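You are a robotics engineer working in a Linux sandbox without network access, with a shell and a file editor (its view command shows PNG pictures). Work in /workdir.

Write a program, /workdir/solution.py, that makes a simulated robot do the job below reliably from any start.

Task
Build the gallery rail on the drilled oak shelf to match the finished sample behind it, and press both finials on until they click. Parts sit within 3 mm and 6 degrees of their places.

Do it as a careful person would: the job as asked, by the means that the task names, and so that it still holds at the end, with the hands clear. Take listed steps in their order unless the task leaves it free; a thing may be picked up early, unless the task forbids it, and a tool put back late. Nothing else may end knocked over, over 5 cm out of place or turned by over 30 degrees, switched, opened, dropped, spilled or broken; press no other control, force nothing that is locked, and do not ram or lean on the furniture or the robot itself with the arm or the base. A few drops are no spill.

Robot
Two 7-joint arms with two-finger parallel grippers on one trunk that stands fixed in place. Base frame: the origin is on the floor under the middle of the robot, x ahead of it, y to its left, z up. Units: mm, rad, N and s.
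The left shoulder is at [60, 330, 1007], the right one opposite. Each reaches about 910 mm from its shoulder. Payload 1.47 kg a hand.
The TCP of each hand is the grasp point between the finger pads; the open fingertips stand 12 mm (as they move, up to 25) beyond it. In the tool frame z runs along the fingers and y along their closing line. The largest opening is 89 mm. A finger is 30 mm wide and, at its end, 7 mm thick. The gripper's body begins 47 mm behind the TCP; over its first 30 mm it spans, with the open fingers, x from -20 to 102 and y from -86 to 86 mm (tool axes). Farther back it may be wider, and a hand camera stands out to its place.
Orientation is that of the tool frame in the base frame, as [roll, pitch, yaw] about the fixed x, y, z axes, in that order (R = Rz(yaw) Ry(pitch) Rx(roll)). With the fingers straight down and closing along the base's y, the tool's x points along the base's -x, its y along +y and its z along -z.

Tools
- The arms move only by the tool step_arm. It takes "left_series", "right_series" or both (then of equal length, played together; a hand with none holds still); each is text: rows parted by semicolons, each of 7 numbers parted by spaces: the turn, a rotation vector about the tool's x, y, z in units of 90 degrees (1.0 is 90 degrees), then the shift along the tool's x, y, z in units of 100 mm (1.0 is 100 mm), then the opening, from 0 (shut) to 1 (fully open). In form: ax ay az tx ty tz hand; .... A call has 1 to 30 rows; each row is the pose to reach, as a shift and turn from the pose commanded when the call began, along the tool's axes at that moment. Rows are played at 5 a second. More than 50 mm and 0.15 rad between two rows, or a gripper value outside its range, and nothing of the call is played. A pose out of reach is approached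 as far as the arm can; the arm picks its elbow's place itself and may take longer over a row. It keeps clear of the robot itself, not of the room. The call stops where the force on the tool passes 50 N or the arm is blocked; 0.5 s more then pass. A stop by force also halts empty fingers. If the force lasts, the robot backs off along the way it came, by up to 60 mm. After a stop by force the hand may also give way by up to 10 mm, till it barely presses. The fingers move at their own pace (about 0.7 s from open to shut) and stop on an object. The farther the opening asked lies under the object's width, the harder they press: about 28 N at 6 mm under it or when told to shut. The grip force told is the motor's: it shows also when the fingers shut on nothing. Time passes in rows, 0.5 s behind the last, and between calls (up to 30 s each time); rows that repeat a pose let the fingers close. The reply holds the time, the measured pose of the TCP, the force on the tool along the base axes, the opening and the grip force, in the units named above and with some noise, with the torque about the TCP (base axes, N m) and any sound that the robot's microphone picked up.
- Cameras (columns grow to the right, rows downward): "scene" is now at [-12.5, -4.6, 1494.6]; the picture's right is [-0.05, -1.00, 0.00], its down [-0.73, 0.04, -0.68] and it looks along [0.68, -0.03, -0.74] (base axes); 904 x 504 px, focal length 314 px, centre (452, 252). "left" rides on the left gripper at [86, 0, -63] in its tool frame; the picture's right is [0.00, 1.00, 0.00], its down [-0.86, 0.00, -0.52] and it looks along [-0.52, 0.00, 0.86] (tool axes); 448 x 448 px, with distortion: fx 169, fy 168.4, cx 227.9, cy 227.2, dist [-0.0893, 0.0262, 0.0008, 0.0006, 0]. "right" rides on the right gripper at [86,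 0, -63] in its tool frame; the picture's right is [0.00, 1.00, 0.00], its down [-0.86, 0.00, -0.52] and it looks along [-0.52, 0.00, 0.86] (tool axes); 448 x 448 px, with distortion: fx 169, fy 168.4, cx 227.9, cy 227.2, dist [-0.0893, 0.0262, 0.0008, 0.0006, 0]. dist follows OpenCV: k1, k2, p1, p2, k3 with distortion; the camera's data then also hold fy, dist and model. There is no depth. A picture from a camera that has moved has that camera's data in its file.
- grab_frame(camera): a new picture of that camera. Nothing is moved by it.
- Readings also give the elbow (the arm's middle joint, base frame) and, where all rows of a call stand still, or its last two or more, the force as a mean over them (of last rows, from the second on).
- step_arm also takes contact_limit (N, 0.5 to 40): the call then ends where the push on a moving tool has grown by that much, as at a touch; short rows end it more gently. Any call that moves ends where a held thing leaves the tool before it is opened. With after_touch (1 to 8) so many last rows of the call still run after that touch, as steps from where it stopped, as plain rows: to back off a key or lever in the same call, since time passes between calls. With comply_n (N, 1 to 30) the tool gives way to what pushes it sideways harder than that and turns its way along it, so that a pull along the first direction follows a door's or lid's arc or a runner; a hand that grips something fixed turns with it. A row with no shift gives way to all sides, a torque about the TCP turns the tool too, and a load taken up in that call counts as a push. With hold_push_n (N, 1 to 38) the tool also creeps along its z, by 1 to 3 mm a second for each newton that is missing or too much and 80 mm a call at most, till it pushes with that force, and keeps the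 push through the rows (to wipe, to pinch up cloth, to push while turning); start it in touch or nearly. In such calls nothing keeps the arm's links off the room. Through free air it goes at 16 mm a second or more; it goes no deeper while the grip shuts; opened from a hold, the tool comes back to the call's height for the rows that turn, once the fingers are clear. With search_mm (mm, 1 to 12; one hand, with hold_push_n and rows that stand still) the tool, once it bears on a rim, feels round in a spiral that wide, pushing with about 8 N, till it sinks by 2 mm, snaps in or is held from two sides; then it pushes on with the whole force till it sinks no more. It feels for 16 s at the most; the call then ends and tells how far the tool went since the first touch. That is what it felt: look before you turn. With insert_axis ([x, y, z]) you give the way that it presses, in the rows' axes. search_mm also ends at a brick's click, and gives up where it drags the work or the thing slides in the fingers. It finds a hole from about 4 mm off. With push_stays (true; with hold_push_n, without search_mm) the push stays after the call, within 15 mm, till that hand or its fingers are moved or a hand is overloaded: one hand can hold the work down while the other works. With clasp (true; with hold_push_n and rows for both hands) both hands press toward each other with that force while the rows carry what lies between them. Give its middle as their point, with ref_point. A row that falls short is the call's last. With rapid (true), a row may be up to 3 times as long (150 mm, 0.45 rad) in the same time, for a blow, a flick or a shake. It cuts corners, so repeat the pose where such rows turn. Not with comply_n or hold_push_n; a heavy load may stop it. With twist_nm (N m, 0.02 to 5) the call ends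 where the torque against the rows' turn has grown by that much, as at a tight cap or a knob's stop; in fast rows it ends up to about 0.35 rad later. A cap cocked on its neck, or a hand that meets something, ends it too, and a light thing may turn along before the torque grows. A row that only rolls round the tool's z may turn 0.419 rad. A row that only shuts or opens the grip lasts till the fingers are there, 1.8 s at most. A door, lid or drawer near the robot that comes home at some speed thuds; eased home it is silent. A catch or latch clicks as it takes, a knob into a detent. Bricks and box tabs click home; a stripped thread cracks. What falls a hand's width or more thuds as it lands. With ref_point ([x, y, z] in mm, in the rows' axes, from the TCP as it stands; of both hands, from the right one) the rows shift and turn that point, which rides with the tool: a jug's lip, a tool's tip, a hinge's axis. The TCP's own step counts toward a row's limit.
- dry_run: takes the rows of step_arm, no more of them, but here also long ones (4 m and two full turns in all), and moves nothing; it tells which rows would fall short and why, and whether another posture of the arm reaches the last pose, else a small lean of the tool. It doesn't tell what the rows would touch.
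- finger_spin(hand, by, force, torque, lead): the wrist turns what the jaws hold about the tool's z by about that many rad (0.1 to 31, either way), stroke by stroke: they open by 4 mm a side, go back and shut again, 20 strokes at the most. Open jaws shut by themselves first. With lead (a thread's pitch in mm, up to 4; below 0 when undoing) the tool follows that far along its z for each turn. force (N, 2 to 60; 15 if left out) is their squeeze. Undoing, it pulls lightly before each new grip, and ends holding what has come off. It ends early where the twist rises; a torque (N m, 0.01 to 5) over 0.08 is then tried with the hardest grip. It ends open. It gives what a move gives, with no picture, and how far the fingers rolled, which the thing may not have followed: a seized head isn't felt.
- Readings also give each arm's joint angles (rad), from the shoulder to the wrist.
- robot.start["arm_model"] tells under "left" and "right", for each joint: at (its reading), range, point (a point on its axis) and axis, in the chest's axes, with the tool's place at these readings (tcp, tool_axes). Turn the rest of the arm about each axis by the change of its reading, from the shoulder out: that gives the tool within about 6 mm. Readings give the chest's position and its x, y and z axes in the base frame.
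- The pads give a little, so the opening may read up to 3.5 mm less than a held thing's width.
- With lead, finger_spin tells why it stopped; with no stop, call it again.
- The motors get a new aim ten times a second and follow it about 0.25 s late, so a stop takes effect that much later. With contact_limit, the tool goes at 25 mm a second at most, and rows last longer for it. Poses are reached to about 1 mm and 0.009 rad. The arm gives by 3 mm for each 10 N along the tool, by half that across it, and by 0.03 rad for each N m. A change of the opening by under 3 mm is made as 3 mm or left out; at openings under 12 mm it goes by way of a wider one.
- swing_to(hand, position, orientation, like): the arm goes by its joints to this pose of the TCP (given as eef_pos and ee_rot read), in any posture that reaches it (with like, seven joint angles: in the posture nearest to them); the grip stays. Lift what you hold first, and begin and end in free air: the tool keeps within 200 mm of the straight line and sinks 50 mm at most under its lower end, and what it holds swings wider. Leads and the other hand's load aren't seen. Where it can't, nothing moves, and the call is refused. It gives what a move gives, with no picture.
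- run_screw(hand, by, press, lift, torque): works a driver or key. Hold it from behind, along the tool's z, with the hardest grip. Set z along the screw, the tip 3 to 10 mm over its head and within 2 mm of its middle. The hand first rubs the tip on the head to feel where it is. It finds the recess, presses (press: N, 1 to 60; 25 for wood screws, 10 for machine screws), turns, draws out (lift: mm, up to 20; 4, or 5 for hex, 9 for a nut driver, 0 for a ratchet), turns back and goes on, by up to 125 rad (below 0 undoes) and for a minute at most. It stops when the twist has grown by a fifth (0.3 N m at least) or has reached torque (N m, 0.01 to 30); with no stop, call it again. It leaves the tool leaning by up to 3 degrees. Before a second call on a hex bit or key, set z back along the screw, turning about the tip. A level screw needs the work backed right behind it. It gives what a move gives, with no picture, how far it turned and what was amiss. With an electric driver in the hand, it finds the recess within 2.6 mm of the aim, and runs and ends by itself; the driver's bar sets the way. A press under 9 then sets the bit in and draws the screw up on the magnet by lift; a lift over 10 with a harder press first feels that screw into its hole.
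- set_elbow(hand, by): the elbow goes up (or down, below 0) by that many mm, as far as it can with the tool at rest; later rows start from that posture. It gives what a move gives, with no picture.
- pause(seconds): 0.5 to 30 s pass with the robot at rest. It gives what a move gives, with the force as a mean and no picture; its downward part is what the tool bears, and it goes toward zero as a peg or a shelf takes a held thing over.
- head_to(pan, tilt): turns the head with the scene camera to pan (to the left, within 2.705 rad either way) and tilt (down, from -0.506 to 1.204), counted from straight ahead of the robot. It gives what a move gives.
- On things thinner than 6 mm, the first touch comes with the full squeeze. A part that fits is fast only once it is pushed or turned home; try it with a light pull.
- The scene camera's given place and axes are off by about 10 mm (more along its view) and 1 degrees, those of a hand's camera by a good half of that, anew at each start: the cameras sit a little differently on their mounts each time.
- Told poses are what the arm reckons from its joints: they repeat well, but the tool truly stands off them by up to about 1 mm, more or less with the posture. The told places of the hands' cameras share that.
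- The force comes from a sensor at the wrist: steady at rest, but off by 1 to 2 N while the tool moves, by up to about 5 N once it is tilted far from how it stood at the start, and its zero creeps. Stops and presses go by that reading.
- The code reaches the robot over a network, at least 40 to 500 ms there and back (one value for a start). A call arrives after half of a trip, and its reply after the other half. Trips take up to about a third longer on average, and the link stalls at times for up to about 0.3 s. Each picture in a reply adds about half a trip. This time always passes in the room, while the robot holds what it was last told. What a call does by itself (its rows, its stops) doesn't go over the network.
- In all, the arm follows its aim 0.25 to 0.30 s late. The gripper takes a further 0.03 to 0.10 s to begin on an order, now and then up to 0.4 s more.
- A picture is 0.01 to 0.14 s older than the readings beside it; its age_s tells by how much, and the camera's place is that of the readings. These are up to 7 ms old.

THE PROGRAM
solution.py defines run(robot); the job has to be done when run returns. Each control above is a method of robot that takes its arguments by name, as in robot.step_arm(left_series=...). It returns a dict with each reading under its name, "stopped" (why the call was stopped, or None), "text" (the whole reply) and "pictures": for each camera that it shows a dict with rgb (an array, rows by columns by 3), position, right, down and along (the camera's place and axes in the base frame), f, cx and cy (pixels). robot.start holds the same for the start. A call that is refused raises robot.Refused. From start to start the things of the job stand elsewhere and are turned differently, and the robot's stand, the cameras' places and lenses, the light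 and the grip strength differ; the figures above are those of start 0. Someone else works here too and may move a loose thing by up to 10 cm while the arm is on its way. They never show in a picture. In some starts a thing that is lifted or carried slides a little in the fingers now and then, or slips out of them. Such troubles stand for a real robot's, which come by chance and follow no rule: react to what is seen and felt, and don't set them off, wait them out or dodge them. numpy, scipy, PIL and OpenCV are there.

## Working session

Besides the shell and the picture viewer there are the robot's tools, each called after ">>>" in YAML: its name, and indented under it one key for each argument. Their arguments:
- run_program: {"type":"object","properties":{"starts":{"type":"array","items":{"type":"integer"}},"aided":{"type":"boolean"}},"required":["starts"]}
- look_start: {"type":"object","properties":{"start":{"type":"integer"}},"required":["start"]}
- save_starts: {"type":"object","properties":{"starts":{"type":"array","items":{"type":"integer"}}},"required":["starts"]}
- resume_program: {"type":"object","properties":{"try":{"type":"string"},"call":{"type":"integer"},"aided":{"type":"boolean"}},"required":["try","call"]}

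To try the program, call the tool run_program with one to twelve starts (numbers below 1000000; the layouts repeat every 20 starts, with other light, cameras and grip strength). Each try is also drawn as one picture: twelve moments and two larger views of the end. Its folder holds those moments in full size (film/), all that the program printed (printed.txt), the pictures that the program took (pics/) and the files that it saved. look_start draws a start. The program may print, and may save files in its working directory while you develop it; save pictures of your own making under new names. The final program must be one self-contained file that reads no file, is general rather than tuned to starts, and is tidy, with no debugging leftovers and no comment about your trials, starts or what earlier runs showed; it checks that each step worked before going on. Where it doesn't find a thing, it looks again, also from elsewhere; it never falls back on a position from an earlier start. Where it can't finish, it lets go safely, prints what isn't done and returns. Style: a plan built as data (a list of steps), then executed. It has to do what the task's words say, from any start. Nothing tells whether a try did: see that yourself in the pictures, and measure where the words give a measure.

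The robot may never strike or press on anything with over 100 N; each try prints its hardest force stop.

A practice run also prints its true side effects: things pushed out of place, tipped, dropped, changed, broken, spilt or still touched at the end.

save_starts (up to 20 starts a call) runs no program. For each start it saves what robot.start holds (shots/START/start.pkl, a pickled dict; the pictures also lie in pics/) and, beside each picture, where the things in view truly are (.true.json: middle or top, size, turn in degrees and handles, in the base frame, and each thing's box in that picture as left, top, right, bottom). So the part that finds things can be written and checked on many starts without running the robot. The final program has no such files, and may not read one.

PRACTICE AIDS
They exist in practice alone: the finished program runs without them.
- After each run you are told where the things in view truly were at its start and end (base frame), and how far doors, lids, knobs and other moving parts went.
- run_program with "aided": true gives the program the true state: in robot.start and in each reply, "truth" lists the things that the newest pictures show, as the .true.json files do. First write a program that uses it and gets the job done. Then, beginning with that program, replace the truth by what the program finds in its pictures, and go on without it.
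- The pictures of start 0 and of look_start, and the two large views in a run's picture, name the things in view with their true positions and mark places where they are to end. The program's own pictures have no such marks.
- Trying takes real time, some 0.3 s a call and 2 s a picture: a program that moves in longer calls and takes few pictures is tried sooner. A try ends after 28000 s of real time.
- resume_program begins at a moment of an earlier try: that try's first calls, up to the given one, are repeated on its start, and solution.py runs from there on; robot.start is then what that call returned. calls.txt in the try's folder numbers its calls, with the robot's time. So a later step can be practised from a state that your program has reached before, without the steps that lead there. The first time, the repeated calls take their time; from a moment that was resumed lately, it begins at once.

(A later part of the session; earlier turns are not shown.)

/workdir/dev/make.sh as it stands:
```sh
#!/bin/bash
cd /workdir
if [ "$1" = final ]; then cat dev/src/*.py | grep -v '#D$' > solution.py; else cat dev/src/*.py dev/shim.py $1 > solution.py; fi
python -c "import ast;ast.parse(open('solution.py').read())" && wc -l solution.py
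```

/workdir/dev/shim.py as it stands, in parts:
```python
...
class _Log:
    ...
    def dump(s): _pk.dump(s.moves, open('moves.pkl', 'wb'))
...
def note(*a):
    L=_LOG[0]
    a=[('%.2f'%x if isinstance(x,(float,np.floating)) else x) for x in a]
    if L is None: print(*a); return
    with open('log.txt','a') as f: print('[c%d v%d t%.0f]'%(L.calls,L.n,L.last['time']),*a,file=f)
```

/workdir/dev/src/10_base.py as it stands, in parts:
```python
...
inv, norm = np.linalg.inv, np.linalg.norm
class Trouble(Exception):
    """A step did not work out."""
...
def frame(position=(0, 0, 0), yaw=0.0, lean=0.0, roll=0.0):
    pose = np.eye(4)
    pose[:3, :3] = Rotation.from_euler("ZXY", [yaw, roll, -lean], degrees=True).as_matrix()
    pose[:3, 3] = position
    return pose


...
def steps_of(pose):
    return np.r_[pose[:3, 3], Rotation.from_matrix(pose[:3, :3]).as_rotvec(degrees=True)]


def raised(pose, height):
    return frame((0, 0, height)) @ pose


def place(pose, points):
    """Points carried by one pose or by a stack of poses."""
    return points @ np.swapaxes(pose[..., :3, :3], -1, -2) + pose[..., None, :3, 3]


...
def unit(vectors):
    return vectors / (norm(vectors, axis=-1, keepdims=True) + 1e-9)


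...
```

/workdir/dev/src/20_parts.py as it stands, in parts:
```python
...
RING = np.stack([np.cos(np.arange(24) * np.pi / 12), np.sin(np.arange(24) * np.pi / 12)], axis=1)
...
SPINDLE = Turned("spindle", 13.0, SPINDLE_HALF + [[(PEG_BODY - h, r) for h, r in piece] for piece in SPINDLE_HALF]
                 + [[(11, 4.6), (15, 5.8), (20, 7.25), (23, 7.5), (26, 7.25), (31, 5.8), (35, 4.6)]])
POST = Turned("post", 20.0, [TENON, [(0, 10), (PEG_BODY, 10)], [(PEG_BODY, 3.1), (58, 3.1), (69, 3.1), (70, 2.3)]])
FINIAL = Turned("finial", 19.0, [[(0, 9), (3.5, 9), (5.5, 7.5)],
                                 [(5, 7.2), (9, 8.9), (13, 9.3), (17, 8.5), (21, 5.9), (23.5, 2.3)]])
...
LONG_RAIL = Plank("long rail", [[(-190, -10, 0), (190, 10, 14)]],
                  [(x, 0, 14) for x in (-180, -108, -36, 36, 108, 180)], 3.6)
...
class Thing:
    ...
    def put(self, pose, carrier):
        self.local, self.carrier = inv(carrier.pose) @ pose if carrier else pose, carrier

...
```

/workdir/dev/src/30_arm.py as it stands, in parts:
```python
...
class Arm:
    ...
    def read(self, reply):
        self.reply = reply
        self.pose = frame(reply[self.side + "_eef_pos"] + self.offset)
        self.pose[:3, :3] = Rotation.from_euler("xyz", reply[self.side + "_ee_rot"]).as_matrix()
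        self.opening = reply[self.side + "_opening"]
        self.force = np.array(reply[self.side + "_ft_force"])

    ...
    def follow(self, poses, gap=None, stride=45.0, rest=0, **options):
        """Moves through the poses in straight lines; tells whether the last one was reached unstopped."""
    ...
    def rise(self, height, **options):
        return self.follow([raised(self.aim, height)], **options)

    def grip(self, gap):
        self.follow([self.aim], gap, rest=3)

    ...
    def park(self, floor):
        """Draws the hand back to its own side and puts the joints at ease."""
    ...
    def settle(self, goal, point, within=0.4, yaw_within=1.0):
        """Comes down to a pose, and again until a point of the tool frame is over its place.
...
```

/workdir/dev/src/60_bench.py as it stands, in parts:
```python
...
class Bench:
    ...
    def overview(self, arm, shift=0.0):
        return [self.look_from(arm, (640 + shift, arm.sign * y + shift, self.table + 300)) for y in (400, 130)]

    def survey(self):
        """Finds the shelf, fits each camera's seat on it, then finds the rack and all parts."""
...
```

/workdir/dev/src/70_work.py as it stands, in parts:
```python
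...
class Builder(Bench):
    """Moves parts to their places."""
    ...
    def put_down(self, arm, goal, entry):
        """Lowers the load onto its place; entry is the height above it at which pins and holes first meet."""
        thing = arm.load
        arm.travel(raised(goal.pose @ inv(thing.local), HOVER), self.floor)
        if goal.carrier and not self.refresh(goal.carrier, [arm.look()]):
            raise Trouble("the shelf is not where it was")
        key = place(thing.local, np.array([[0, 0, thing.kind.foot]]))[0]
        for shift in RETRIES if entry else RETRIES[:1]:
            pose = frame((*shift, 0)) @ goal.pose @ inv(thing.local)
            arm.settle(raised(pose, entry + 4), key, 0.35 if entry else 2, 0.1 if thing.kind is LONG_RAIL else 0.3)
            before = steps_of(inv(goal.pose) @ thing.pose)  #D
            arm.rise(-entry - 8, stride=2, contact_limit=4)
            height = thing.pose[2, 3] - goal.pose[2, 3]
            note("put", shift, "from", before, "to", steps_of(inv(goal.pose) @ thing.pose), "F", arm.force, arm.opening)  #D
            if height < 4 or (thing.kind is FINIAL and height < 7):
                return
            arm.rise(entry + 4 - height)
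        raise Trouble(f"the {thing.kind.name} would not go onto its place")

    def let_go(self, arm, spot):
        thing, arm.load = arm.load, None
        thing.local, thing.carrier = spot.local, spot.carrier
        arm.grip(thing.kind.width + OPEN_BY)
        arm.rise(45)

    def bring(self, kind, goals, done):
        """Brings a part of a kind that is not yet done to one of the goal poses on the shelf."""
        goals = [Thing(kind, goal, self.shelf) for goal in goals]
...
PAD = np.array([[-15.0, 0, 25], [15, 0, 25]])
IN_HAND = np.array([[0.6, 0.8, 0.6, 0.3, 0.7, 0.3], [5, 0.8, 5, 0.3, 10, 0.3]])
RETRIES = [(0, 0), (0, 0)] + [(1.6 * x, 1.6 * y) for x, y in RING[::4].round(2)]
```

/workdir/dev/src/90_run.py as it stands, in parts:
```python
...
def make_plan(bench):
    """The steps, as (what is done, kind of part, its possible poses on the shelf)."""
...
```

View /workdir/dev/v.png

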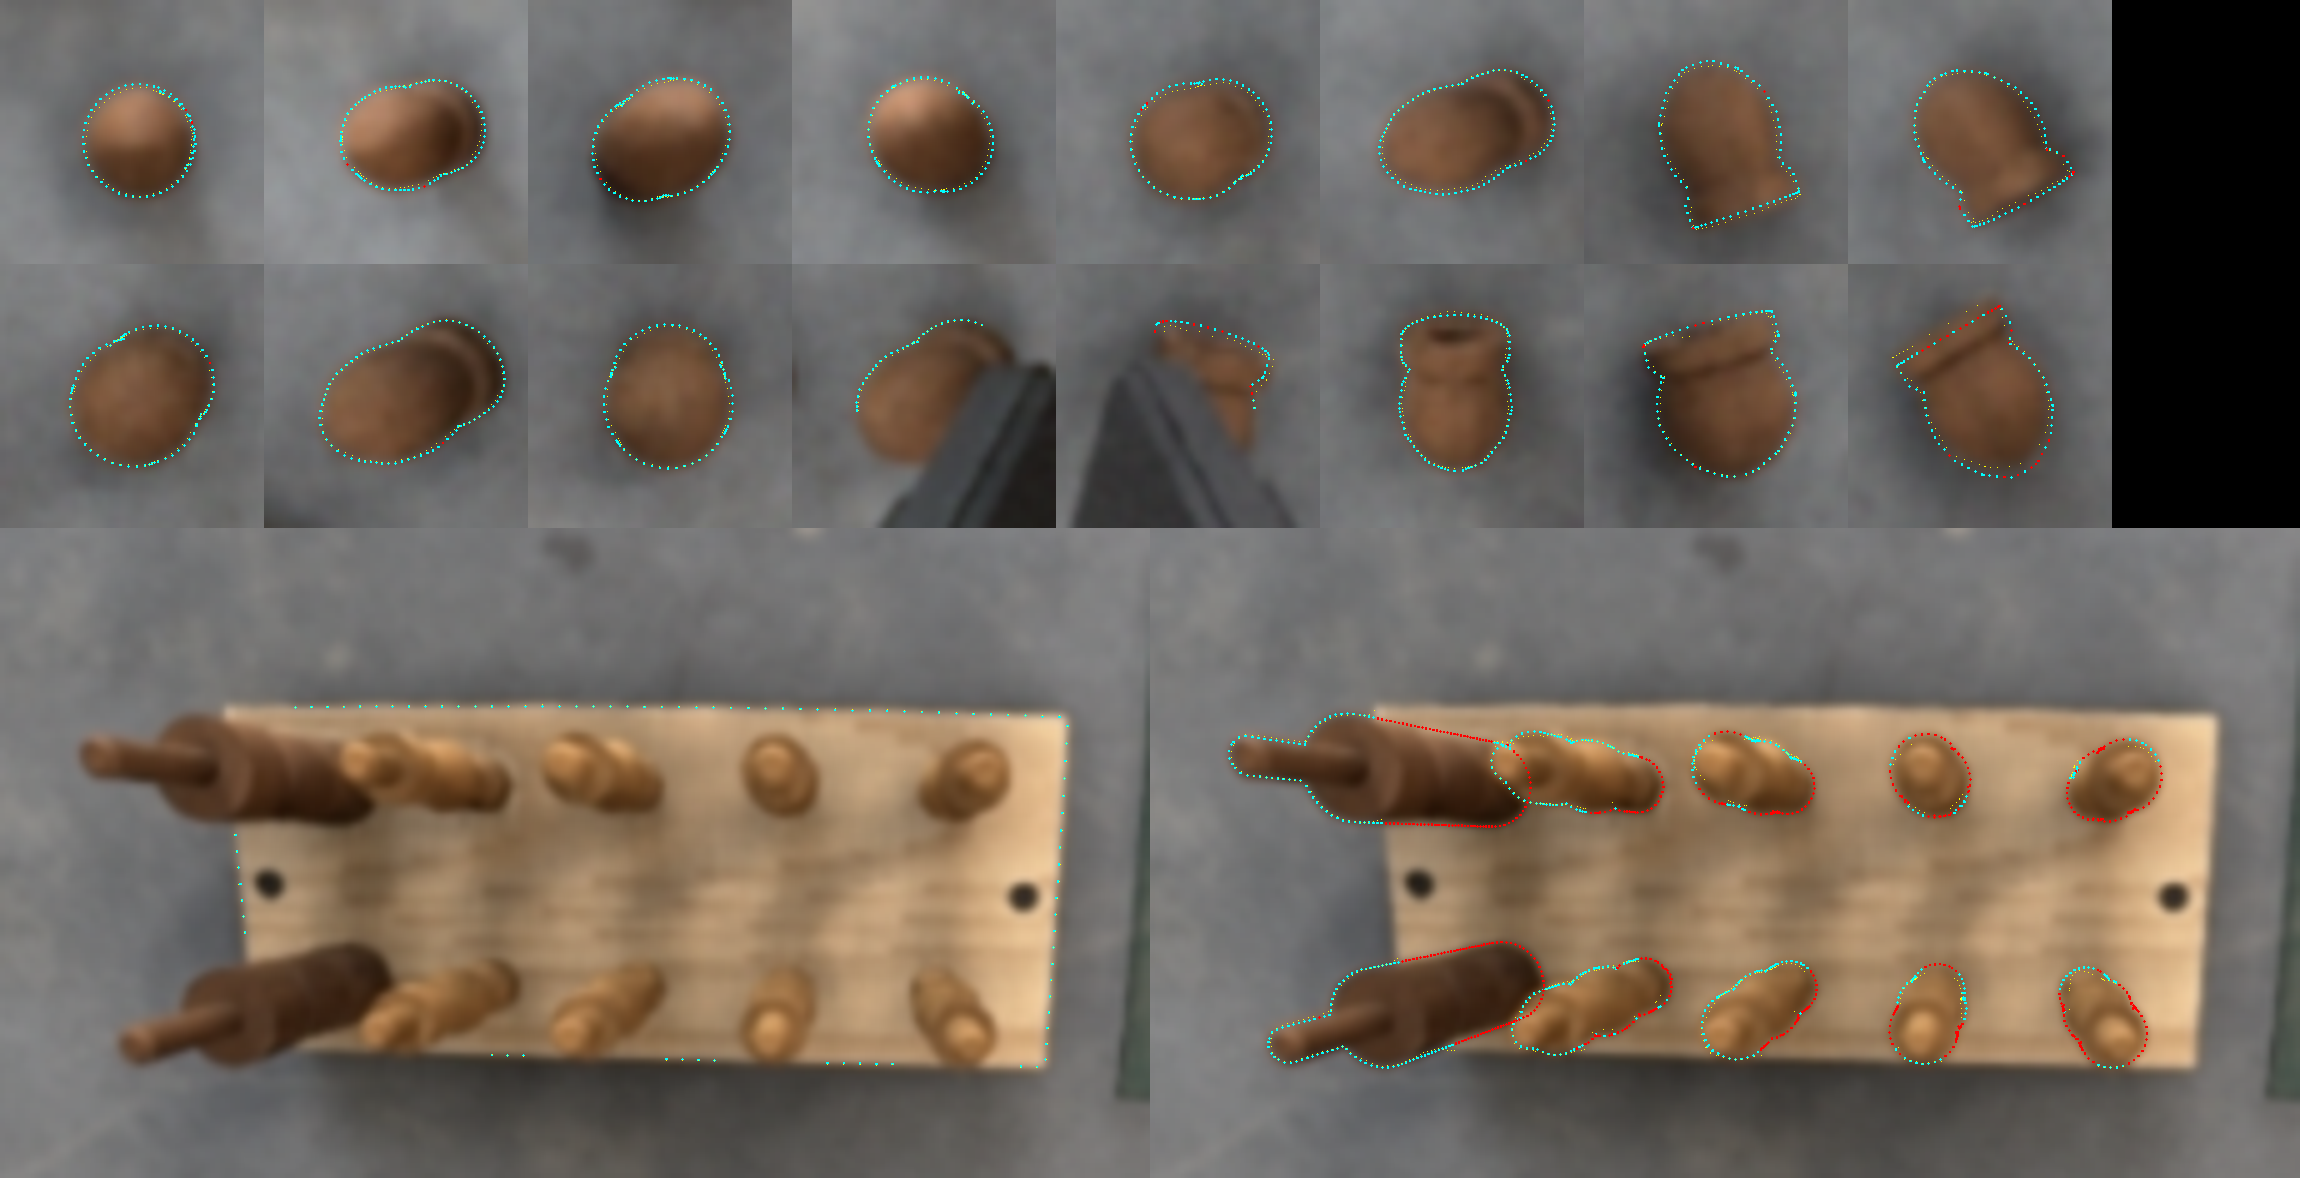

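```bash
cd /workdir; python dev/view.py runs/011_start100/v0{13,16,19,22,25,14,17,20,23}.pkl -s 2 -c 5 --crop 140,170,320,448 --norot
```

```text
(no output)
```

View /workdir/dev/v.png

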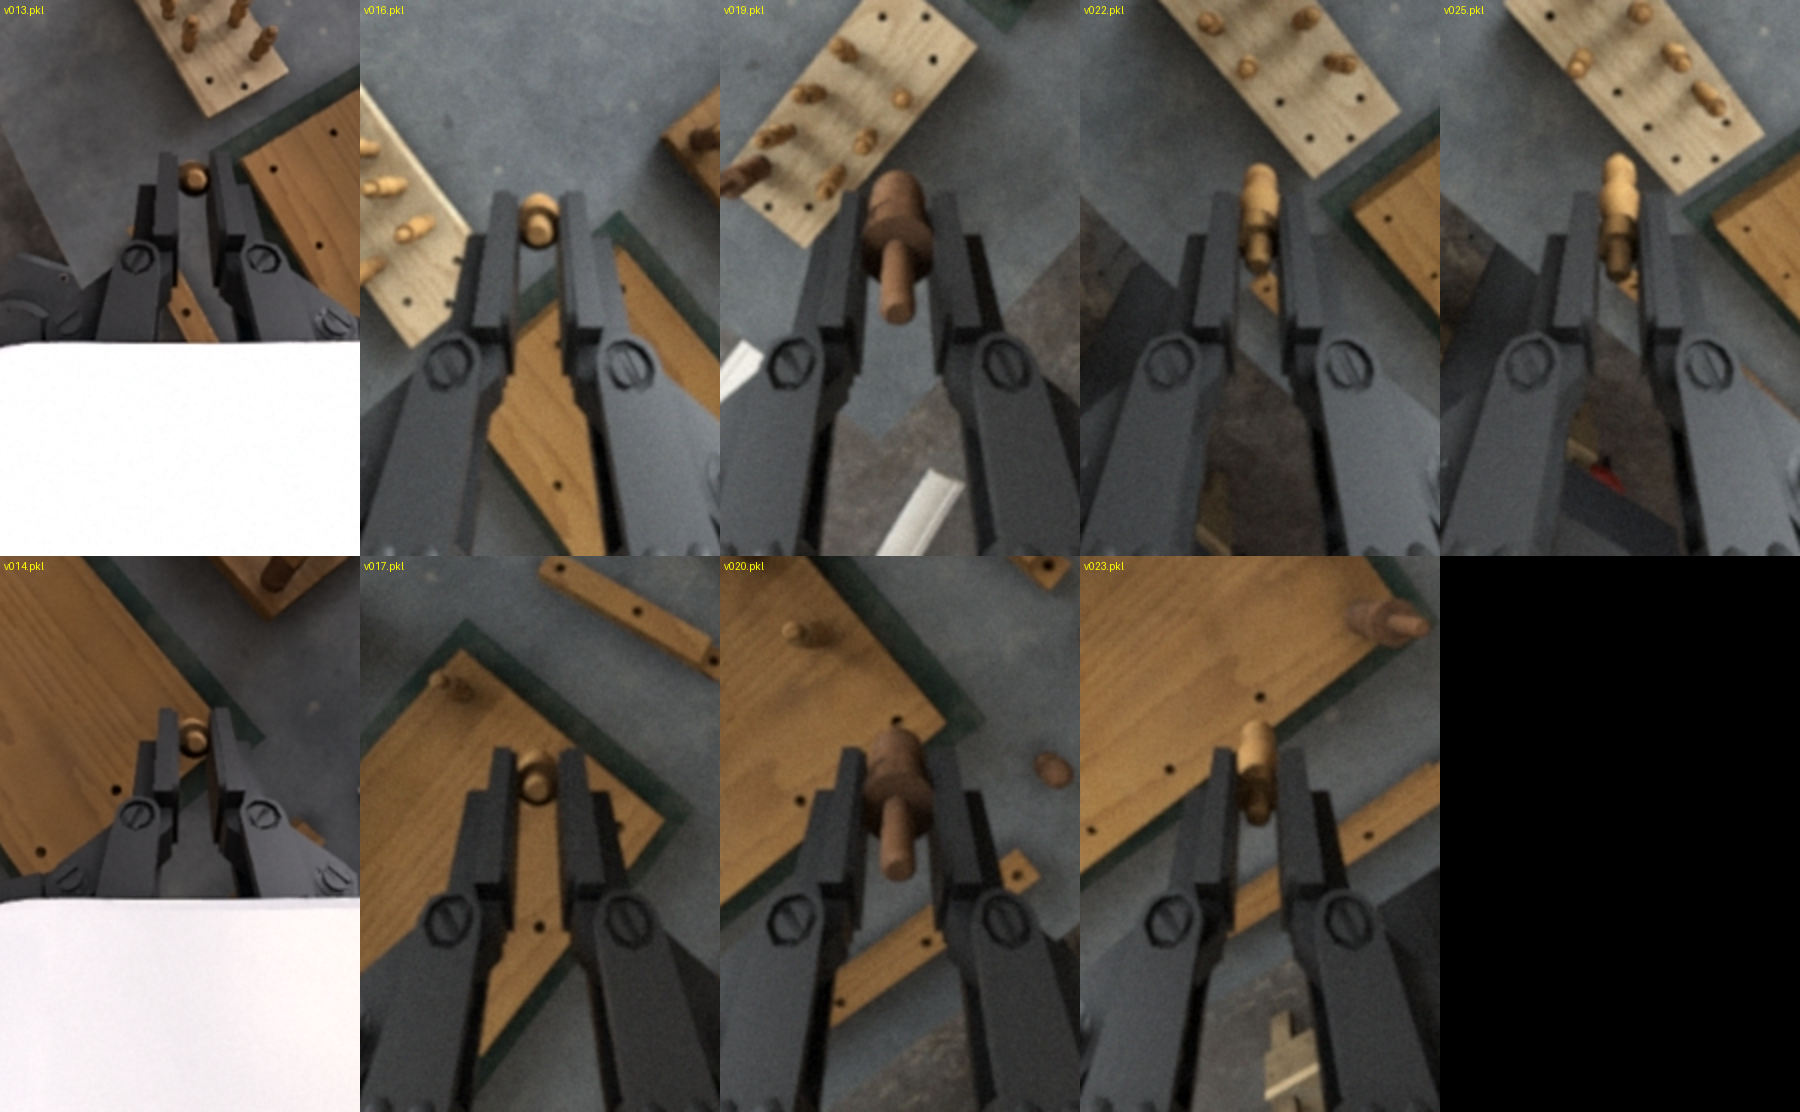

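```bash
cd /workdir; python - <<'E'
import re
p='dev/src/70_work.py'; s=open(p).read()
old=s[s.index("        key = place(thing.local, np.array([[0, 0, thing.kind.foot]]))[0]"):s.index("    def let_go")]
new='''        key = place(thing.local, np.array([[0, 0, thing.kind.foot]]))[0]
        if thing.kind in (SPINDLE, POST):
            aside = 8 * unit((goal.carrier.middle - goal.middle) * [1, 1, 0])
            arm.follow([frame(aside + (0, 0, entry + 14)) @ goal.pose @ inv(thing.local)])
            arm.rise(-24, stride=2, contact_limit=3)
            note("flat at", thing.pose[2, 3] - goal.pose[2, 3])  #D
            thing.put(raised(thing.pose, goal.pose[2, 3] + entry - thing.pose[2, 3]), arm)
            arm.rise(5)
        for shift in RETRIES if entry else RETRIES[:1]:
            pose = frame((*shift, 0)) @ goal.pose @ inv(thing.local)
            arm.settle(raised(pose, entry + 4), key, 0.35 if entry else 2, 0.1 if thing.kind is LONG_RAIL else 0.3)
            before = steps_of(inv(goal.pose) @ thing.pose)  #D
            arm.rise(-entry - 8, stride=2, contact_limit=4)
            height = thing.pose[2, 3] - goal.pose[2, 3]
            note("put", np.array(shift), "from", before, "to", steps_of(inv(goal.pose) @ thing.pose), "F", arm.force, arm.opening)  #D
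            if height < 4 or (thing.kind is FINIAL and height < 7):
                return
            arm.rise(entry + 4 - height)
        raise Trouble(f"the {thing.kind.name} would not go onto its place")

'''
s=s.replace(old,new)
s=s.replace("RETRIES = [(0, 0), (0, 0)] + [(1.6 * x, 1.6 * y) for x, y in RING[::4].round(2)]","RETRIES = np.vstack([(0, 0), (0, 0), 1.6 * RING[::4], 3.1 * RING[::2]])")
s=s.replace("[5, 0.8, 5, 0.3, 10, 0.3]","[2, 0.8, 2, 0.3, 10, 0.3]")
open(p,'w').write(s)
E
cat > dev/t_stats.py <<'E'

_run=run
def run(robot):
    robot = _Log(robot)
    builder, done = Builder(robot), []
    try:
        builder.survey()
        for name, kind, goals in make_plan(builder):
            note("=====", name, goals[0][:3, 3])
            done.append(builder.bring(kind, goals, done))
    except Trouble as trouble:
        print("Not done:", trouble, [a.reply['stopped'] for a in builder.arms])
        try:
            for arm in builder.arms:
                if arm.load: arm.load=None; arm.rise(30); arm.grip(40)
            for arm in builder.arms: builder.overview(arm)
        except Trouble as t: print(t)
    else:
        for arm in builder.arms:
            arm.park(builder.floor)
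    finally:
        robot.dump()
E
dev/make.sh dev/t_stats.py
```

```text
1056 solution.py
```

>>> run_program:
  starts: [0,4,5,6]
  aided: true

```text
start 0: the program ran to its end; ended at 440 s after 302 calls; force stops 0; side effects: none; picture: runs/012_start0/film.png
truly, at the start (base frame, mm): drilled oak shelf middle [745.0, -10.0, 751.0], turned -90.0 degrees; turned spindle middle [676.0, 371.0, 781.0], turned -90.0 degrees; turned spindle middle [676.0, 335.0, 781.0], turned -90.0 degrees; turned spindle middle [676.0, 299.0, 781.0], turned -90.0 degrees; turned spindle middle [676.0, 263.0, 781.0], turned -90.0 degrees; turned spindle middle [724.0, 371.0, 781.0], turned -90.0 degrees; turned spindle middle [724.0, 335.0, 781.0], turned -90.0 degrees; turned spindle middle [724.0, 299.0, 781.0], turned -90.0 degrees; turned spindle middle [724.0, 263.0, 781.0], turned -90.0 degrees; dark corner post middle [676.0, 407.0, 788.0], turned -90.0 degrees; short top rail middle [755.0, -305.0, 747.0], turned -81.0 degrees; dark corner post middle [724.0, 407.0, 788.0], turned -90.0 degrees; short top rail middle [716.0, -395.0, 747.0], turned -108.0 degrees; long top rail middle [561.0, -3.0, 747.0], turned -90.0 degrees; dark finial middle [597.0, -241.0, 752.0], turned -67.0 degrees; dark finial middle [640.0, -312.0, 752.0], turned -112.0 degrees
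truly, at the end (base frame, mm): drilled oak shelf middle [745.0, -10.0, 751.0], turned -90.0 degrees; turned spindle middle [683.0, 26.0, 784.0], turned -120.0 degrees; turned spindle middle [683.0, -46.0, 784.0], turned -168.0 degrees; turned spindle middle [683.0, -118.0, 784.0], turned -178.0 degrees; turned spindle middle [805.0, -190.0, 784.0], turned -101.0 degrees; turned spindle middle [724.0, 371.0, 781.0], turned -90.0 degrees; turned spindle middle [849.0, 163.0, 755.0], turned -79.0 degrees; turned spindle middle [683.0, 98.0, 784.0], turned -159.0 degrees; turned spindle middle [745.0, -190.0, 784.0], turned 172.0 degrees; dark corner post middle [683.0, -190.0, 791.0], turned -79.0 degrees; short top rail middle [755.0, -305.0, 747.0], turned -81.0 degrees; dark corner post middle [724.0, 407.0, 788.0], turned -90.0 degrees; short top rail middle [716.0, -395.0, 747.0], turned -108.0 degrees; long top rail middle [561.0, -3.0, 747.0], turned -90.0 degrees; dark finial middle [597.0, -241.0, 752.0], turned -67.0 degrees; dark finial middle [640.0, -312.0, 752.0], turned -112.0 degrees
Not done: the spindle would not go onto its place [None, None]

start 4: the program ran to its end; ended at 447 s after 311 calls; force stops 0; side effects: none; picture: runs/012_start4/film.png
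truly, at the start (base frame, mm): drilled oak shelf middle [745.0, -60.0, 751.0], turned -90.0 degrees; turned spindle middle [676.0, 321.0, 781.0], turned -90.0 degrees; turned spindle middle [676.0, 285.0, 781.0], turned -90.0 degrees; turned spindle middle [676.0, 249.0, 781.0], turned -90.0 degrees; turned spindle middle [676.0, 213.0, 781.0], turned -90.0 degrees; turned spindle middle [724.0, 321.0, 781.0], turned -90.0 degrees; turned spindle middle [724.0, 285.0, 781.0], turned -90.0 degrees; turned spindle middle [724.0, 249.0, 781.0], turned -90.0 degrees; turned spindle middle [724.0, 213.0, 781.0], turned -90.0 degrees; dark corner post middle [676.0, 357.0, 788.0], turned -90.0 degrees; short top rail middle [707.0, -355.0, 747.0], turned -95.0 degrees; dark corner post middle [724.0, 357.0, 788.0], turned -90.0 degrees; short top rail middle [726.0, -436.0, 747.0], turned -85.0 degrees; long top rail middle [586.0, -122.0, 747.0], turned 74.0 degrees; dark finial middle [556.0, -357.0, 752.0], turned -90.0 degrees; dark finial middle [559.0, -401.0, 752.0], turned -94.0 degrees
truly, at the end (base frame, mm): drilled oak shelf middle [745.0, -60.0, 751.0], turned -90.0 degrees; turned spindle middle [683.0, -168.0, 784.0], turned -70.0 degrees; turned spindle middle [683.0, -96.0, 784.0], turned -120.0 degrees; turned spindle middle [745.0, -240.0, 784.0], turned -169.0 degrees; turned spindle middle [805.0, -240.0, 784.0], turned -109.0 degrees; turned spindle middle [724.0, 321.0, 781.0], turned -90.0 degrees; turned spindle middle [839.0, 102.0, 759.0], turned -82.0 degrees; turned spindle middle [683.0, 48.0, 784.0], turned -50.0 degrees; turned spindle middle [683.0, -24.0, 784.0], turned -60.0 degrees; dark corner post middle [683.0, -240.0, 791.0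], turned -80.0 degrees; short top rail middle [707.0, -355.0, 747.0], turned -95.0 degrees; dark corner post middle [724.0, 357.0, 788.0], turned -90.0 degrees; short top rail middle [726.0, -436.0, 747.0], turned -85.0 degrees; long top rail middle [586.0, -122.0, 747.0], turned 74.0 degrees; dark finial middle [556.0, -357.0, 752.0], turned -90.0 degrees; dark finial middle [559.0, -401.0, 752.0], turned -94.0 degrees
Not done: the spindle would not go onto its place [None, None]

start 5: the program ran to its end; ended at 358 s after 223 calls; force stops 0; side effects: none; picture: runs/012_start5/film.png
truly, at the start (base frame, mm): drilled oak shelf middle [745.0, -10.0, 751.0], turned -90.0 degrees; turned spindle middle [676.0, 371.0, 781.0], turned -90.0 degrees; turned spindle middle [676.0, 335.0, 781.0], turned -90.0 degrees; turned spindle middle [676.0, 299.0, 781.0], turned -90.0 degrees; turned spindle middle [676.0, 263.0, 781.0], turned -90.0 degrees; turned spindle middle [724.0, 371.0, 781.0], turned -90.0 degrees; turned spindle middle [724.0, 335.0, 781.0], turned -90.0 degrees; turned spindle middle [724.0, 299.0, 781.0], turned -90.0 degrees; turned spindle middle [724.0, 263.0, 781.0], turned -90.0 degrees; dark corner post middle [676.0, 407.0, 788.0], turned -90.0 degrees; short top rail middle [734.0, -303.0, 747.0], turned 95.0 degrees; dark corner post middle [724.0, 407.0, 788.0], turned -90.0 degrees; short top rail middle [762.0, -400.0, 747.0], turned -96.0 degrees; long top rail middle [562.0, 50.0, 747.0], turned -103.0 degrees; dark finial middle [546.0, -184.0, 752.0], turned -93.0 degrees; dark finial middle [568.0, -327.0, 752.0], turned -93.0 degrees
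truly, at the end (base frame, mm): drilled oak shelf middle [745.0, -10.0, 751.0], turned -90.0 degrees; turned spindle middle [683.0, 26.0, 784.0], turned -120.0 degrees; turned spindle middle [683.0, -46.0, 784.0], turned -170.0 degrees; turned spindle middle [683.0, -118.0, 784.0], turned -179.0 degrees; turned spindle middle [805.0, -190.0, 784.0], turned -100.0 degrees; turned spindle middle [724.0, 371.0, 781.0], turned -90.0 degrees; turned spindle middle [724.0, 335.0, 781.0], turned -90.0 degrees; turned spindle middle [624.0, 97.0, 748.0], turned -87.0 degrees; turned spindle middle [745.0, -190.0, 784.0], turned 172.0 degrees; dark corner post middle [683.0, -190.0, 791.0], turned -78.0 degrees; short top rail middle [734.0, -303.0, 747.0], turned 95.0 degrees; dark corner post middle [724.0, 407.0, 788.0], turned -90.0 degrees; short top rail middle [762.0, -400.0, 747.0], turned -96.0 degrees; long top rail middle [562.0, 50.0, 747.0], turned -103.0 degrees; dark finial middle [546.0, -184.0, 752.0], turned -93.0 degrees; dark finial middle [568.0, -327.0, 752.0], turned -93.0 degrees
   [211 t=339] extra {'heard': 'thud'}
Not done: the left arm did not get where it was sent ['stopped in row 14 (left hand): the held thing left the tool; the commanded pose is now the measured one', None]

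start 6: the program ran to its end; ended at 610 s after 386 calls; force stops 0; side effects: none; picture: runs/012_start6/film.png
truly, at the start (base frame, mm): drilled oak shelf middle [745.0, 40.0, 751.0], turned -90.0 degrees; turned spindle middle [676.0, 421.0, 781.0], turned -90.0 degrees; turned spindle middle [676.0, 385.0, 781.0], turned -90.0 degrees; turned spindle middle [676.0, 349.0, 781.0], turned -90.0 degrees; turned spindle middle [676.0, 313.0, 781.0], turned -90.0 degrees; turned spindle middle [724.0, 421.0, 781.0], turned -90.0 degrees; turned spindle middle [724.0, 385.0, 781.0], turned -90.0 degrees; turned spindle middle [724.0, 349.0, 781.0], turned -90.0 degrees; turned spindle middle [724.0, 313.0, 781.0], turned -90.0 degrees; dark corner post middle [676.0, 457.0, 788.0], turned -90.0 degrees; short top rail middle [770.0, -212.0, 747.0], turned -86.0 degrees; dark corner post middle [724.0, 457.0, 788.0], turned -90.0 degrees; short top rail middle [686.0, -365.0, 747.0], turned 48.0 degrees; long top rail middle [570.0, -11.0, 747.0], turned -95.0 degrees; dark finial middle [644.0, -253.0, 752.0], turned -89.0 degrees; dark finial middle [562.0, -300.0, 752.0], turned -61.0 degrees
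truly, at the end (base frame, mm): drilled oak shelf middle [745.0, 40.0, 751.0], turned -90.0 degrees; turned spindle middle [804.0, 220.0, 784.0], turned -112.0 degrees; turned spindle middle [682.0, 148.0, 784.0], turned -158.0 degrees; turned spindle middle [682.0, 76.0, 784.0], turned -159.0 degrees; turned spindle middle [682.0, 4.0, 784.0], turned -169.0 degrees; turned spindle middle [744.0, 220.0, 784.0], turned -160.0 degrees; turned spindle middle [683.0, -68.0, 784.0], turned -169.0 degrees; turned spindle middle [745.0, -140.0, 784.0], turned 179.0 degrees; turned spindle middle [805.0, -140.0, 784.0], turned 175.0 degrees; dark corner post middle [683.0, -140.0, 791.0], turned -79.0 degrees; short top rail middle [770.0, -212.0, 747.0], turned -86.0 degrees; dark corner post middle [629.0, 219.0, 754.0], turned -81.0 degrees; short top rail middle [686.0, -365.0, 747.0], turned 48.0 degrees; long top rail middle [570.0, -11.0, 747.0], turned -95.0 degrees; dark finial middle [644.0, -253.0, 752.0], turned -89.0 degrees; dark finial middle [562.0, -300.0, 752.0], turned -61.0 degrees
Not done: the post would not go onto its place [None, None]
```

```bash
cd /workdir; for s in 0 4; do echo "#### $s"; grep -v "refresh\|found\|shelf \[\|gripped" runs/012_start$s/log.txt | cut -c1-175 | awk '/put/{n++; if(n>5 && n%4) next} /=====/{n=0} {print}'; done
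```

```text
#### 0
[c16 v6 t28] calibrated left [745.22 -10.06 761.52   0.01   0.06  -0.11] 0.96 [ 84.83   1.99 -66.87 -24.82 -23.94  88.33]
[c30 v12 t51] calibrated right [744.94  -9.85 760.65  -0.07  -0.05   0.2 ] 0.97 [ 86.83  -3.25 -63.24 -24.04 -24.42  87.13]
[c30 v12 t51] rack [700.77 335.27 758.52   0.    -0.     0.01] 0.98
[c30 v12 t51] peg light [ 90.43  99.31 102.54 110.06  42.56  85.76  90.91  79.68  61.5   41.22]
[c30 v12 t51] ===== stand a spindle [  60. -180.    0.]
[c30 v12 t51] route 1.39 right spindle [676.78 263.27 781.52] [60.01 41.    0.  ] grip [ -8.21 -14.23  51.9 ] -> [ 804.9  -190.16  784.42] [49.89 40.94  0.01] final
[c39 v14 t70] in hand [ 0.05  0.11  0.05 -0.    0.03 -0.  ] 0.36
[c39 v14 t70] in hand [-0.32 -0.05  2.25 -0.05 -2.66 -0.04] 0.81
[c43 v15 t77] flat at 7.63
[c46 v15 t81] put [0. 0.] from [ 0.2   0.29 13.9  -0.03  0.15  0.17] to [ 0.33  0.47 -0.13 -0.15  0.17  0.13] F [0.  0.3 1.3] 12.80
[c48 v15 t84] ===== stand a spindle [   0. -180.    0.]
[c48 v15 t84] route 1.61 left spindle [724.76 262.74 781.57] [50.18 41.02 -0.03] grip [-10.57 -12.61  51.89] -> [ 745.81 -190.99  784.46] [-49.86  41.04  -0.21] final
[c61 v17 t104] in hand [ 0.34  0.58  0.29  0.04 -0.51  0.05] 0.67
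[c61 v17 t104] in hand [ 0.3   0.33  0.38 -0.   -0.63  0.  ] 0.47
[c65 v18 t113] flat at 9.21
[c73 v18 t122] put [0. 0.] from [-0.24 -0.04 13.73 -0.02  0.19  0.2 ] to [ 0.15  0.38 -0.21  0.06  0.01  0.12] F [ 0.2 -0.1  0.7] 12.80
[c75 v18 t126] ===== stand a post [ -62. -180.    0.]
[c75 v18 t126] route 0.48 left post [676.27 407.15 788.93] [-50.12  27.03  -0.04] grip [-7.29  8.73 46.36] -> [ 683.45 -189.8   792.53] [-40.1   27.05  -0.21] final
[c84 v20 t142] in hand [-0.15 -0.53 -0.11 -0.33 -0.12 -0.17] 0.82
[c84 v20 t142] in hand [-0.23 -0.52 -0.04 -0.33 -0.13 -0.17] 0.82
[c88 v21 t150] flat at 9.51
[c93 v21 t156] put [0. 0.] from [ 0.06  0.22 14.   -0.2   0.11  0.18] to [ 0.06 -0.03  0.   -0.16  0.07  0.1 ] F [ 0.2 -0.1  0.5] 19.60
[c95 v21 t159] ===== stand a spindle [ -62. -108.    0.]
[c95 v21 t159] route 0.25 left spindle [676.18 299.01 781.97] [49.86 20.02 -0.01] grip [-5.51 -6.58 56.53] -> [ 683.32 -118.29  785.19] [-40.24  20.05  -0.17] final
[c105 v23 t174] in hand [0.21 0.2  0.23 0.01 0.01 0.  ] 0.86
[c105 v23 t174] in hand [0.06 0.22 0.42 0.02 0.06 0.01] 0.83
[c109 v24 t182] flat at 10.32
[c113 v24 t188] put [0. 0.] from [-0.27  0.26 14.11  0.13  0.03  0.05] to [ 0.64  0.58 -0.29  0.13  0.03  0.05] F [ 0.6 -0.4  0.6] 12.40
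[c115 v24 t191] ===== stand a spindle [-62. -36.   0.]
[c115 v24 t191] route 0.12 left spindle [675.93 335.11 781.94] [49.89 12.03 -0.03] grip [-3.36 -4.02 57.49] -> [683.43 -45.77 784.51] [-30.14  12.06   0.02] final
[c125 v26 t207] in hand [ 0.07 -0.25  0.17 -0.06 -0.23 -0.02] 0.80
[c125 v26 t207] in hand [ 1.39 -0.63  2.1  -0.42 -3.37 -0.11] 0.93
[c129 v27 t214] flat at 8.02
[c133 v27 t220] put [0. 0.] from [-0.16  0.31 14.02  0.24  0.04 -0.21] to [ 0.84  0.63  0.12  0.21 -0.   -0.17] F [ 0.7 -0.8  0.3] 12.40
[c135 v27 t223] ===== stand a spindle [-62.  36.   0.]
[c135 v27 t223] route 0.00 left spindle [676.21 371.26 781.69] [-0.15 12.02 -0.02] grip [-5.21  0.   57.5 ] -> [683.4   26.27 784.6 ] [-30.11  12.01  -0.06] final
[c144 v29 t236] in hand [ 0.02 -0.25 -0.07 -0.27  0.42 -0.06] 0.98
[c144 v29 t236] in hand [-0.15 -0.24  0.02 -0.25  0.65 -0.05] 0.98
[c148 v30 t244] flat at 10.29
[c151 v30 t249] put [0. 0.] from [-0.16 -0.29 12.8   0.1   0.06  0.08] to [ 0.05 -0.05  0.    0.1   0.06  0.08] F [ 0.3 -0.2  0.5] 12.80
[c153 v30 t252] ===== stand a spindle [-62. 108.   0.]
[c153 v30 t252] route 0.13 left spindle [724.38 299.05 782.11] [49.83 12.01 -0.03] grip [-3.36 -4.01 57.49] -> [683.52  98.22 784.31] [-20.08  12.01  -0.01] final
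[c162 v32 t266] in hand [-0.01  0.47 -0.05  0.14  0.26  0.03] 0.94
[c162 v32 t266] in hand [-0.24  0.51  0.09  0.17  0.53  0.04] 0.94
[c166 v33 t274] flat at 10.18
[c172 v33 t282] put [0. 0.] from [ 0.21  0.02 13.1  -0.03  0.02  0.  ] to [ 0.58  0.52 -0.09  0.02 -0.1  -0.01] F [ 0.7 -0.4  0.1] 12.80
[c174 v33 t285] ===== stand a spindle [ 60. 180.   0.]
[c174 v33 t285] route 0.22 left spindle [724.2  335.37 781.58] [49.88 19.96 -0.01] grip [-5.53 -6.54 56.53] -> [805.9  169.76 784.35] [-10.19  19.99  -0.05] final
[c184 v35 t300] in hand [-0.07 -0.29 -0.12 -0.41  0.29 -0.15] 0.85
[c184 v35 t300] in hand [-0.3  -0.3   0.01 -0.43  0.62 -0.15] 0.88
[c188 v36 t308] flat at 12.03
[c193 v36 t314] put [0. 0.] from [-0.08 -0.21 12.8   0.25  0.07  0.25] to [ 0.59  0.56 10.    0.25  0.07  0.25] F [0.4 0.1 0.5] 12.40
[c197 v36 t318] put [0. 0.] from [ 0.05 -0.4  13.5   0.25  0.07  0.19] to [ 0.54 -0.21 10.02  0.34 -0.    0.13] F [ 0.6 -0.4  0.5] 12.40
[c202 v36 t325] put [1.6 0. ] from [ 0.69  1.76 14.1   0.25  0.07  0.25] to [1.39 1.94 9.7  0.25 0.07 0.19] F [0.2 0.  0.3] 12.40
[c209 v36 t333] put [0.8  1.39] from [-0.58  1.34 13.7   0.25  0.07  0.25] to [-0.39  1.46 10.    0.25  0.07  0.25] F [0.3 0.3 0.7] 12.40
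[c214 v36 t338] put [-0.8   1.39] from [-1.68  0.01 13.5   0.25  0.07  0.25] to [-0.89  0.15  9.92  0.34 -0.    0.25] F [0.6 0.1 0.4] 12.40
[c226 v36 t352] put [ 0.8  -1.39] from [ 1.94 -0.1  14.    0.25  0.07  0.25] to [2.13 0.84 9.5  0.25 0.07 0.25] F [0.4 0.4 0.3] 12.40
[c249 v36 t377] put [0.  3.1] from [-2.78  1.43 14.7   0.25  0.07 -0.04] to [-2.32  1.63  9.    0.25  0.07 -0.04] F [0.5 0.  0.5] 12.40
[c270 v36 t400] put [-2.68 -1.55] from [ 0.28 -3.3  14.1   0.25  0.07 -0.04] to [ 0.42 -3.26  8.7   0.25  0.07 -0.04] F [ 0.4 -0.2  0.3] 12.40
[c289 v36 t421] put [ 2.68 -1.55] from [ 2.79  1.62 13.96  0.03  0.26 -0.04] to [ 3.11  1.53  7.86 -0.04  0.17 -0.08] F [0.5 0.1 0.2] 12.40
#### 4
[c16 v6 t28] calibrated left [744.59 -58.65 760.31   0.12   0.14   0.11] 0.98 [ 85.35   4.96 -67.52 -24.3  -24.59  87.16]
[c30 v12 t52] calibrated right [745.98 -59.88 761.44  -0.04  -0.16   0.01] 0.95 [ 83.67  -3.84 -57.63 -24.44 -23.92  87.15]
[c30 v12 t52] rack [699.36 286.36 757.52  -0.01   0.     0.1 ] 0.99
[c30 v12 t52] peg light [80.26 88.21 93.5  82.59 60.27 81.04 87.37 87.7  90.97 41.53]
[c30 v12 t52] ===== stand a spindle [  60. -180.    0.]
[c30 v12 t52] route 0.57 right spindle [675.48 214.32 780.52] [50.1  27.   -0.01] grip [-7.31 -8.71 55.31] -> [ 805.   -238.55  782.8 ] [30.11 26.86  0.12] final
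[c39 v14 t70] in hand [0.01 0.46 0.02 0.13 0.09 0.08] 0.96
[c39 v14 t70] in hand [-0.04  0.47  0.06  0.14  0.13  0.08] 0.96
[c43 v15 t78] flat at 10.82
[c47 v15 t83] put [0. 0.] from [ 0.21  0.14 14.51  0.32 -0.13 -0.18] to [ 0.18  0.35  0.41  0.32 -0.13 -0.18] F [0.  0.6 0.3] 12.80
[c49 v15 t87] ===== stand a spindle [   0. -180.    0.]
[c49 v15 t87] route 0.95 right spindle [675.55 250.66 780.7 ] [49.96 34.    0.01] grip [ -9.   -10.72  53.76] -> [ 744.42 -238.88  782.41] [-30.15  33.86   0.05] final
[c58 v17 t102] in hand [ 0.48  0.34  0.67 -0.04 -0.48 -0.02] 0.71
[c58 v17 t102] in hand [ 0.98  0.35  0.58  0.   -1.37  0.01] 0.77
[c62 v18 t111] flat at 9.49
[c70 v18 t120] put [0. 0.] from [-0.18 -0.31 14.1  -0.03  0.02  0.09] to [ 0.09 -0.03  0.1  -0.03  0.02  0.09] F [-0.1  0.1  0.5] 12.80
[c72 v18 t123] ===== stand a post [ -62. -180.    0.]
[c72 v18 t123] route 0.93 left post [675.53 358.51 787.65] [-50.15  34.01  -0.03] grip [-9.   10.75 44.81] -> [ 682.91 -238.46  790.62] [-39.99  33.86   0.02] final
[c83 v20 t141] in hand [ 0.08  0.34  0.45 -0.01  0.37 -0.01] 0.85
[c83 v20 t141] in hand [-1.31  0.26  1.84  0.04  0.68  0.03] 0.91
[c87 v21 t149] flat at 9.62
[c90 v21 t154] put [0. 0.] from [-0.09  0.02 13.5  -0.04  0.17 -0.13] to [-0.48  0.08  8.   -0.04  0.17 -0.13] F [-1.   0.2 -1.5] 19.50
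[c93 v21 t158] put [0. 0.] from [-0.14 -0.27 14.7  -0.04  0.17 -0.13] to [ 0.03 -0.39  0.03 -0.12  0.1  -0.13] F [-0.6  0.2 -1. ] 19.50
[c95 v21 t161] ===== stand a spindle [ -62. -108.    0.]
[c95 v21 t161] route 0.48 left spindle [675.06 321.97 780.67] [-59.81  27.     0.  ] grip [-5.69  9.85 55.31] -> [ 683.38 -167.27  783.65] [-39.89  26.86   0.03] final
[c104 v23 t176] in hand [ 0.28 -0.11  0.36 -0.08 -0.09 -0.04] 0.99
[c104 v23 t176] in hand [ 0.06 -0.1   0.62 -0.1  -0.18 -0.05] 0.99
[c108 v24 t183] flat at 9.61
[c111 v24 t189] put [0. 0.] from [-0.05  0.21 12.48  0.04 -0.04 -0.16] to [ 0.44 -0.49  0.1  -0.06 -0.09 -0.16] F [ 0.  -0.2 -0.4] 12.80
[c113 v24 t192] ===== stand a spindle [-62. -36.   0.]
[c113 v24 t192] route 0.10 left spindle [675.24 286.13 780.76] [ 0.08 12.   -0.02] grip [-5.21  0.   57.5 ] -> [682.41 -94.79 783.75] [-29.85  11.87  -0.  ] final
[c122 v26 t205] in hand [ 0.18  0.19  0.16 -0.23  0.26 -0.05] 0.96
[c122 v26 t205] in hand [-0.03  0.18  0.31 -0.22  0.45 -0.04] 0.96
[c126 v27 t213] flat at 10.30
[c134 v27 t223] put [0. 0.] from [-0.08 -0.24 12.71  0.07 -0.22  0.03] to [ 0.94 -0.17 -0.29  0.07 -0.22  0.03] F [ 0.5  0.1 -0.2] 12.80
[c136 v27 t226] ===== stand a spindle [-62.  36.   0.]
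[c136 v27 t226] route 0.12 left spindle [723.46 214.36 780.88] [-59.84  11.96   0.04] grip [-2.66  4.49 57.49] -> [682.39 -23.   783.68] [-29.82  11.91   0.13] final
[c146 v29 t240] in hand [-0.21  0.24 -0.19  0.3  -0.18  0.07] 0.96
[c146 v29 t240] in hand [-0.    0.26 -0.38  0.27 -0.41  0.06] 0.94
[c150 v30 t247] flat at 10.21
[c153 v30 t252] put [0. 0.] from [ 0.27  0.1  12.3   0.02 -0.03  0.18] to [ 0.11 -0.4   0.    0.02 -0.03  0.18] F [0.5 0.2 0.1] 12.80
[c155 v30 t255] ===== stand a spindle [-62. 108.   0.]
[c155 v30 t255] route 0.13 left spindle [723.42 250.05 781.09] [-59.94  11.94   0.04] grip [-2.67  4.48 57.5 ] -> [682.49  49.07 783.74] [-19.85  11.93   0.1 ] final
[c164 v32 t268] in hand [ 0.01  0.04  0.06  0.12 -0.1   0.03] 0.98
[c164 v32 t268] in hand [-0.07  0.04  0.14  0.12 -0.11  0.03] 0.98
[c168 v33 t275] flat at 9.98
[c176 v33 t285] put [0. 0.] from [-0.31 -0.11 13.09 -0.05  0.05  0.1 ] to [-0.16 -0.48  0.2  -0.13  0.07  0.09] F [ 0.6  0.3 -0.1] 12.80
[c178 v33 t288] ===== stand a spindle [ 60. 180.   0.]
[c178 v33 t288] route 0.24 left spindle [723.21 285.82 780.86] [50.17 19.92  0.05] grip [-5.5  -6.49 56.54] -> [804.16 121.14 783.59] [-19.86  19.92   0.11] final
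[c187 v35 t301] in hand [ 0.15  0.48  0.14 -0.4   0.24 -0.14] 0.82
[c187 v35 t301] in hand [ 1.37  1.12  2.13 -0.   -3.03  0.01] 0.82
[c191 v36 t308] flat at 12.26
[c194 v36 t312] put [0. 0.] from [-0.03  0.   13.59  0.2   0.05 -0.25] to [-0.14  0.74 10.    0.24  0.01 -0.25] F [ 0.   0.6 -0.2] 12.80
[c199 v36 t318] put [0. 0.] from [-0.32 -0.12 13.48  0.22  0.17 -0.21] to [ 0.53  0.73  9.93  0.44 -0.02 -0.09] F [-0.3  0.6 -0.2] 12.80
[c202 v36 t321] put [1.6 0. ] from [ 0.55  1.28 13.96 -0.12  0.03 -0.21] to [ 0.55  1.22  9.96 -0.05  0.11 -0.17] F [ 0.   0.5 -0.4] 12.50
[c206 v36 t325] put [0.8  1.39] from [-0.92  1.23 14.67  0.04  0.04 -0.17] to [-0.81  1.28  9.95 -0.05  0.11 -0.17] F [-0.2  0.5 -0.3] 12.50
[c211 v36 t331] put [-0.8   1.39] from [-1.66 -0.12 14.25 -0.05  0.11 -0.17] to [-1.53  0.16  9.85 -0.05  0.11 -0.17] F [-0.3  0.3 -0.2] 12.50
[c224 v36 t346] put [ 0.8  -1.39] from [ 1.65  0.51 14.37 -0.05  0.11 -0.17] to [ 1.91 -0.01  9.57 -0.05  0.11 -0.17] F [-0.1  0.5 -0.4] 12.50
[c252 v36 t377] put [0.  3.1] from [-3.18  1.23 14.34 -0.12  0.03 -0.21] to [-2.87  0.84  8.14 -0.05  0.11 -0.17] F [ 0.   0.3 -0.3] 12.50
[c281 v36 t410] put [-2.68 -1.55] from [ 0.51 -3.15 14.09  0.08  0.   -0.17] to [ 0.78 -2.83  6.69  0.08  0.   -0.17] F [-0.2  0.3 -0.4] 12.50
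[c298 v36 t431] put [ 2.68 -1.55] from [ 2.39  1.8  13.89  0.08  0.   -0.17] to [ 2.23  2.71  5.39  0.08  0.   -0.17] F [-0.2  0.1 -0.2] 12.50
```

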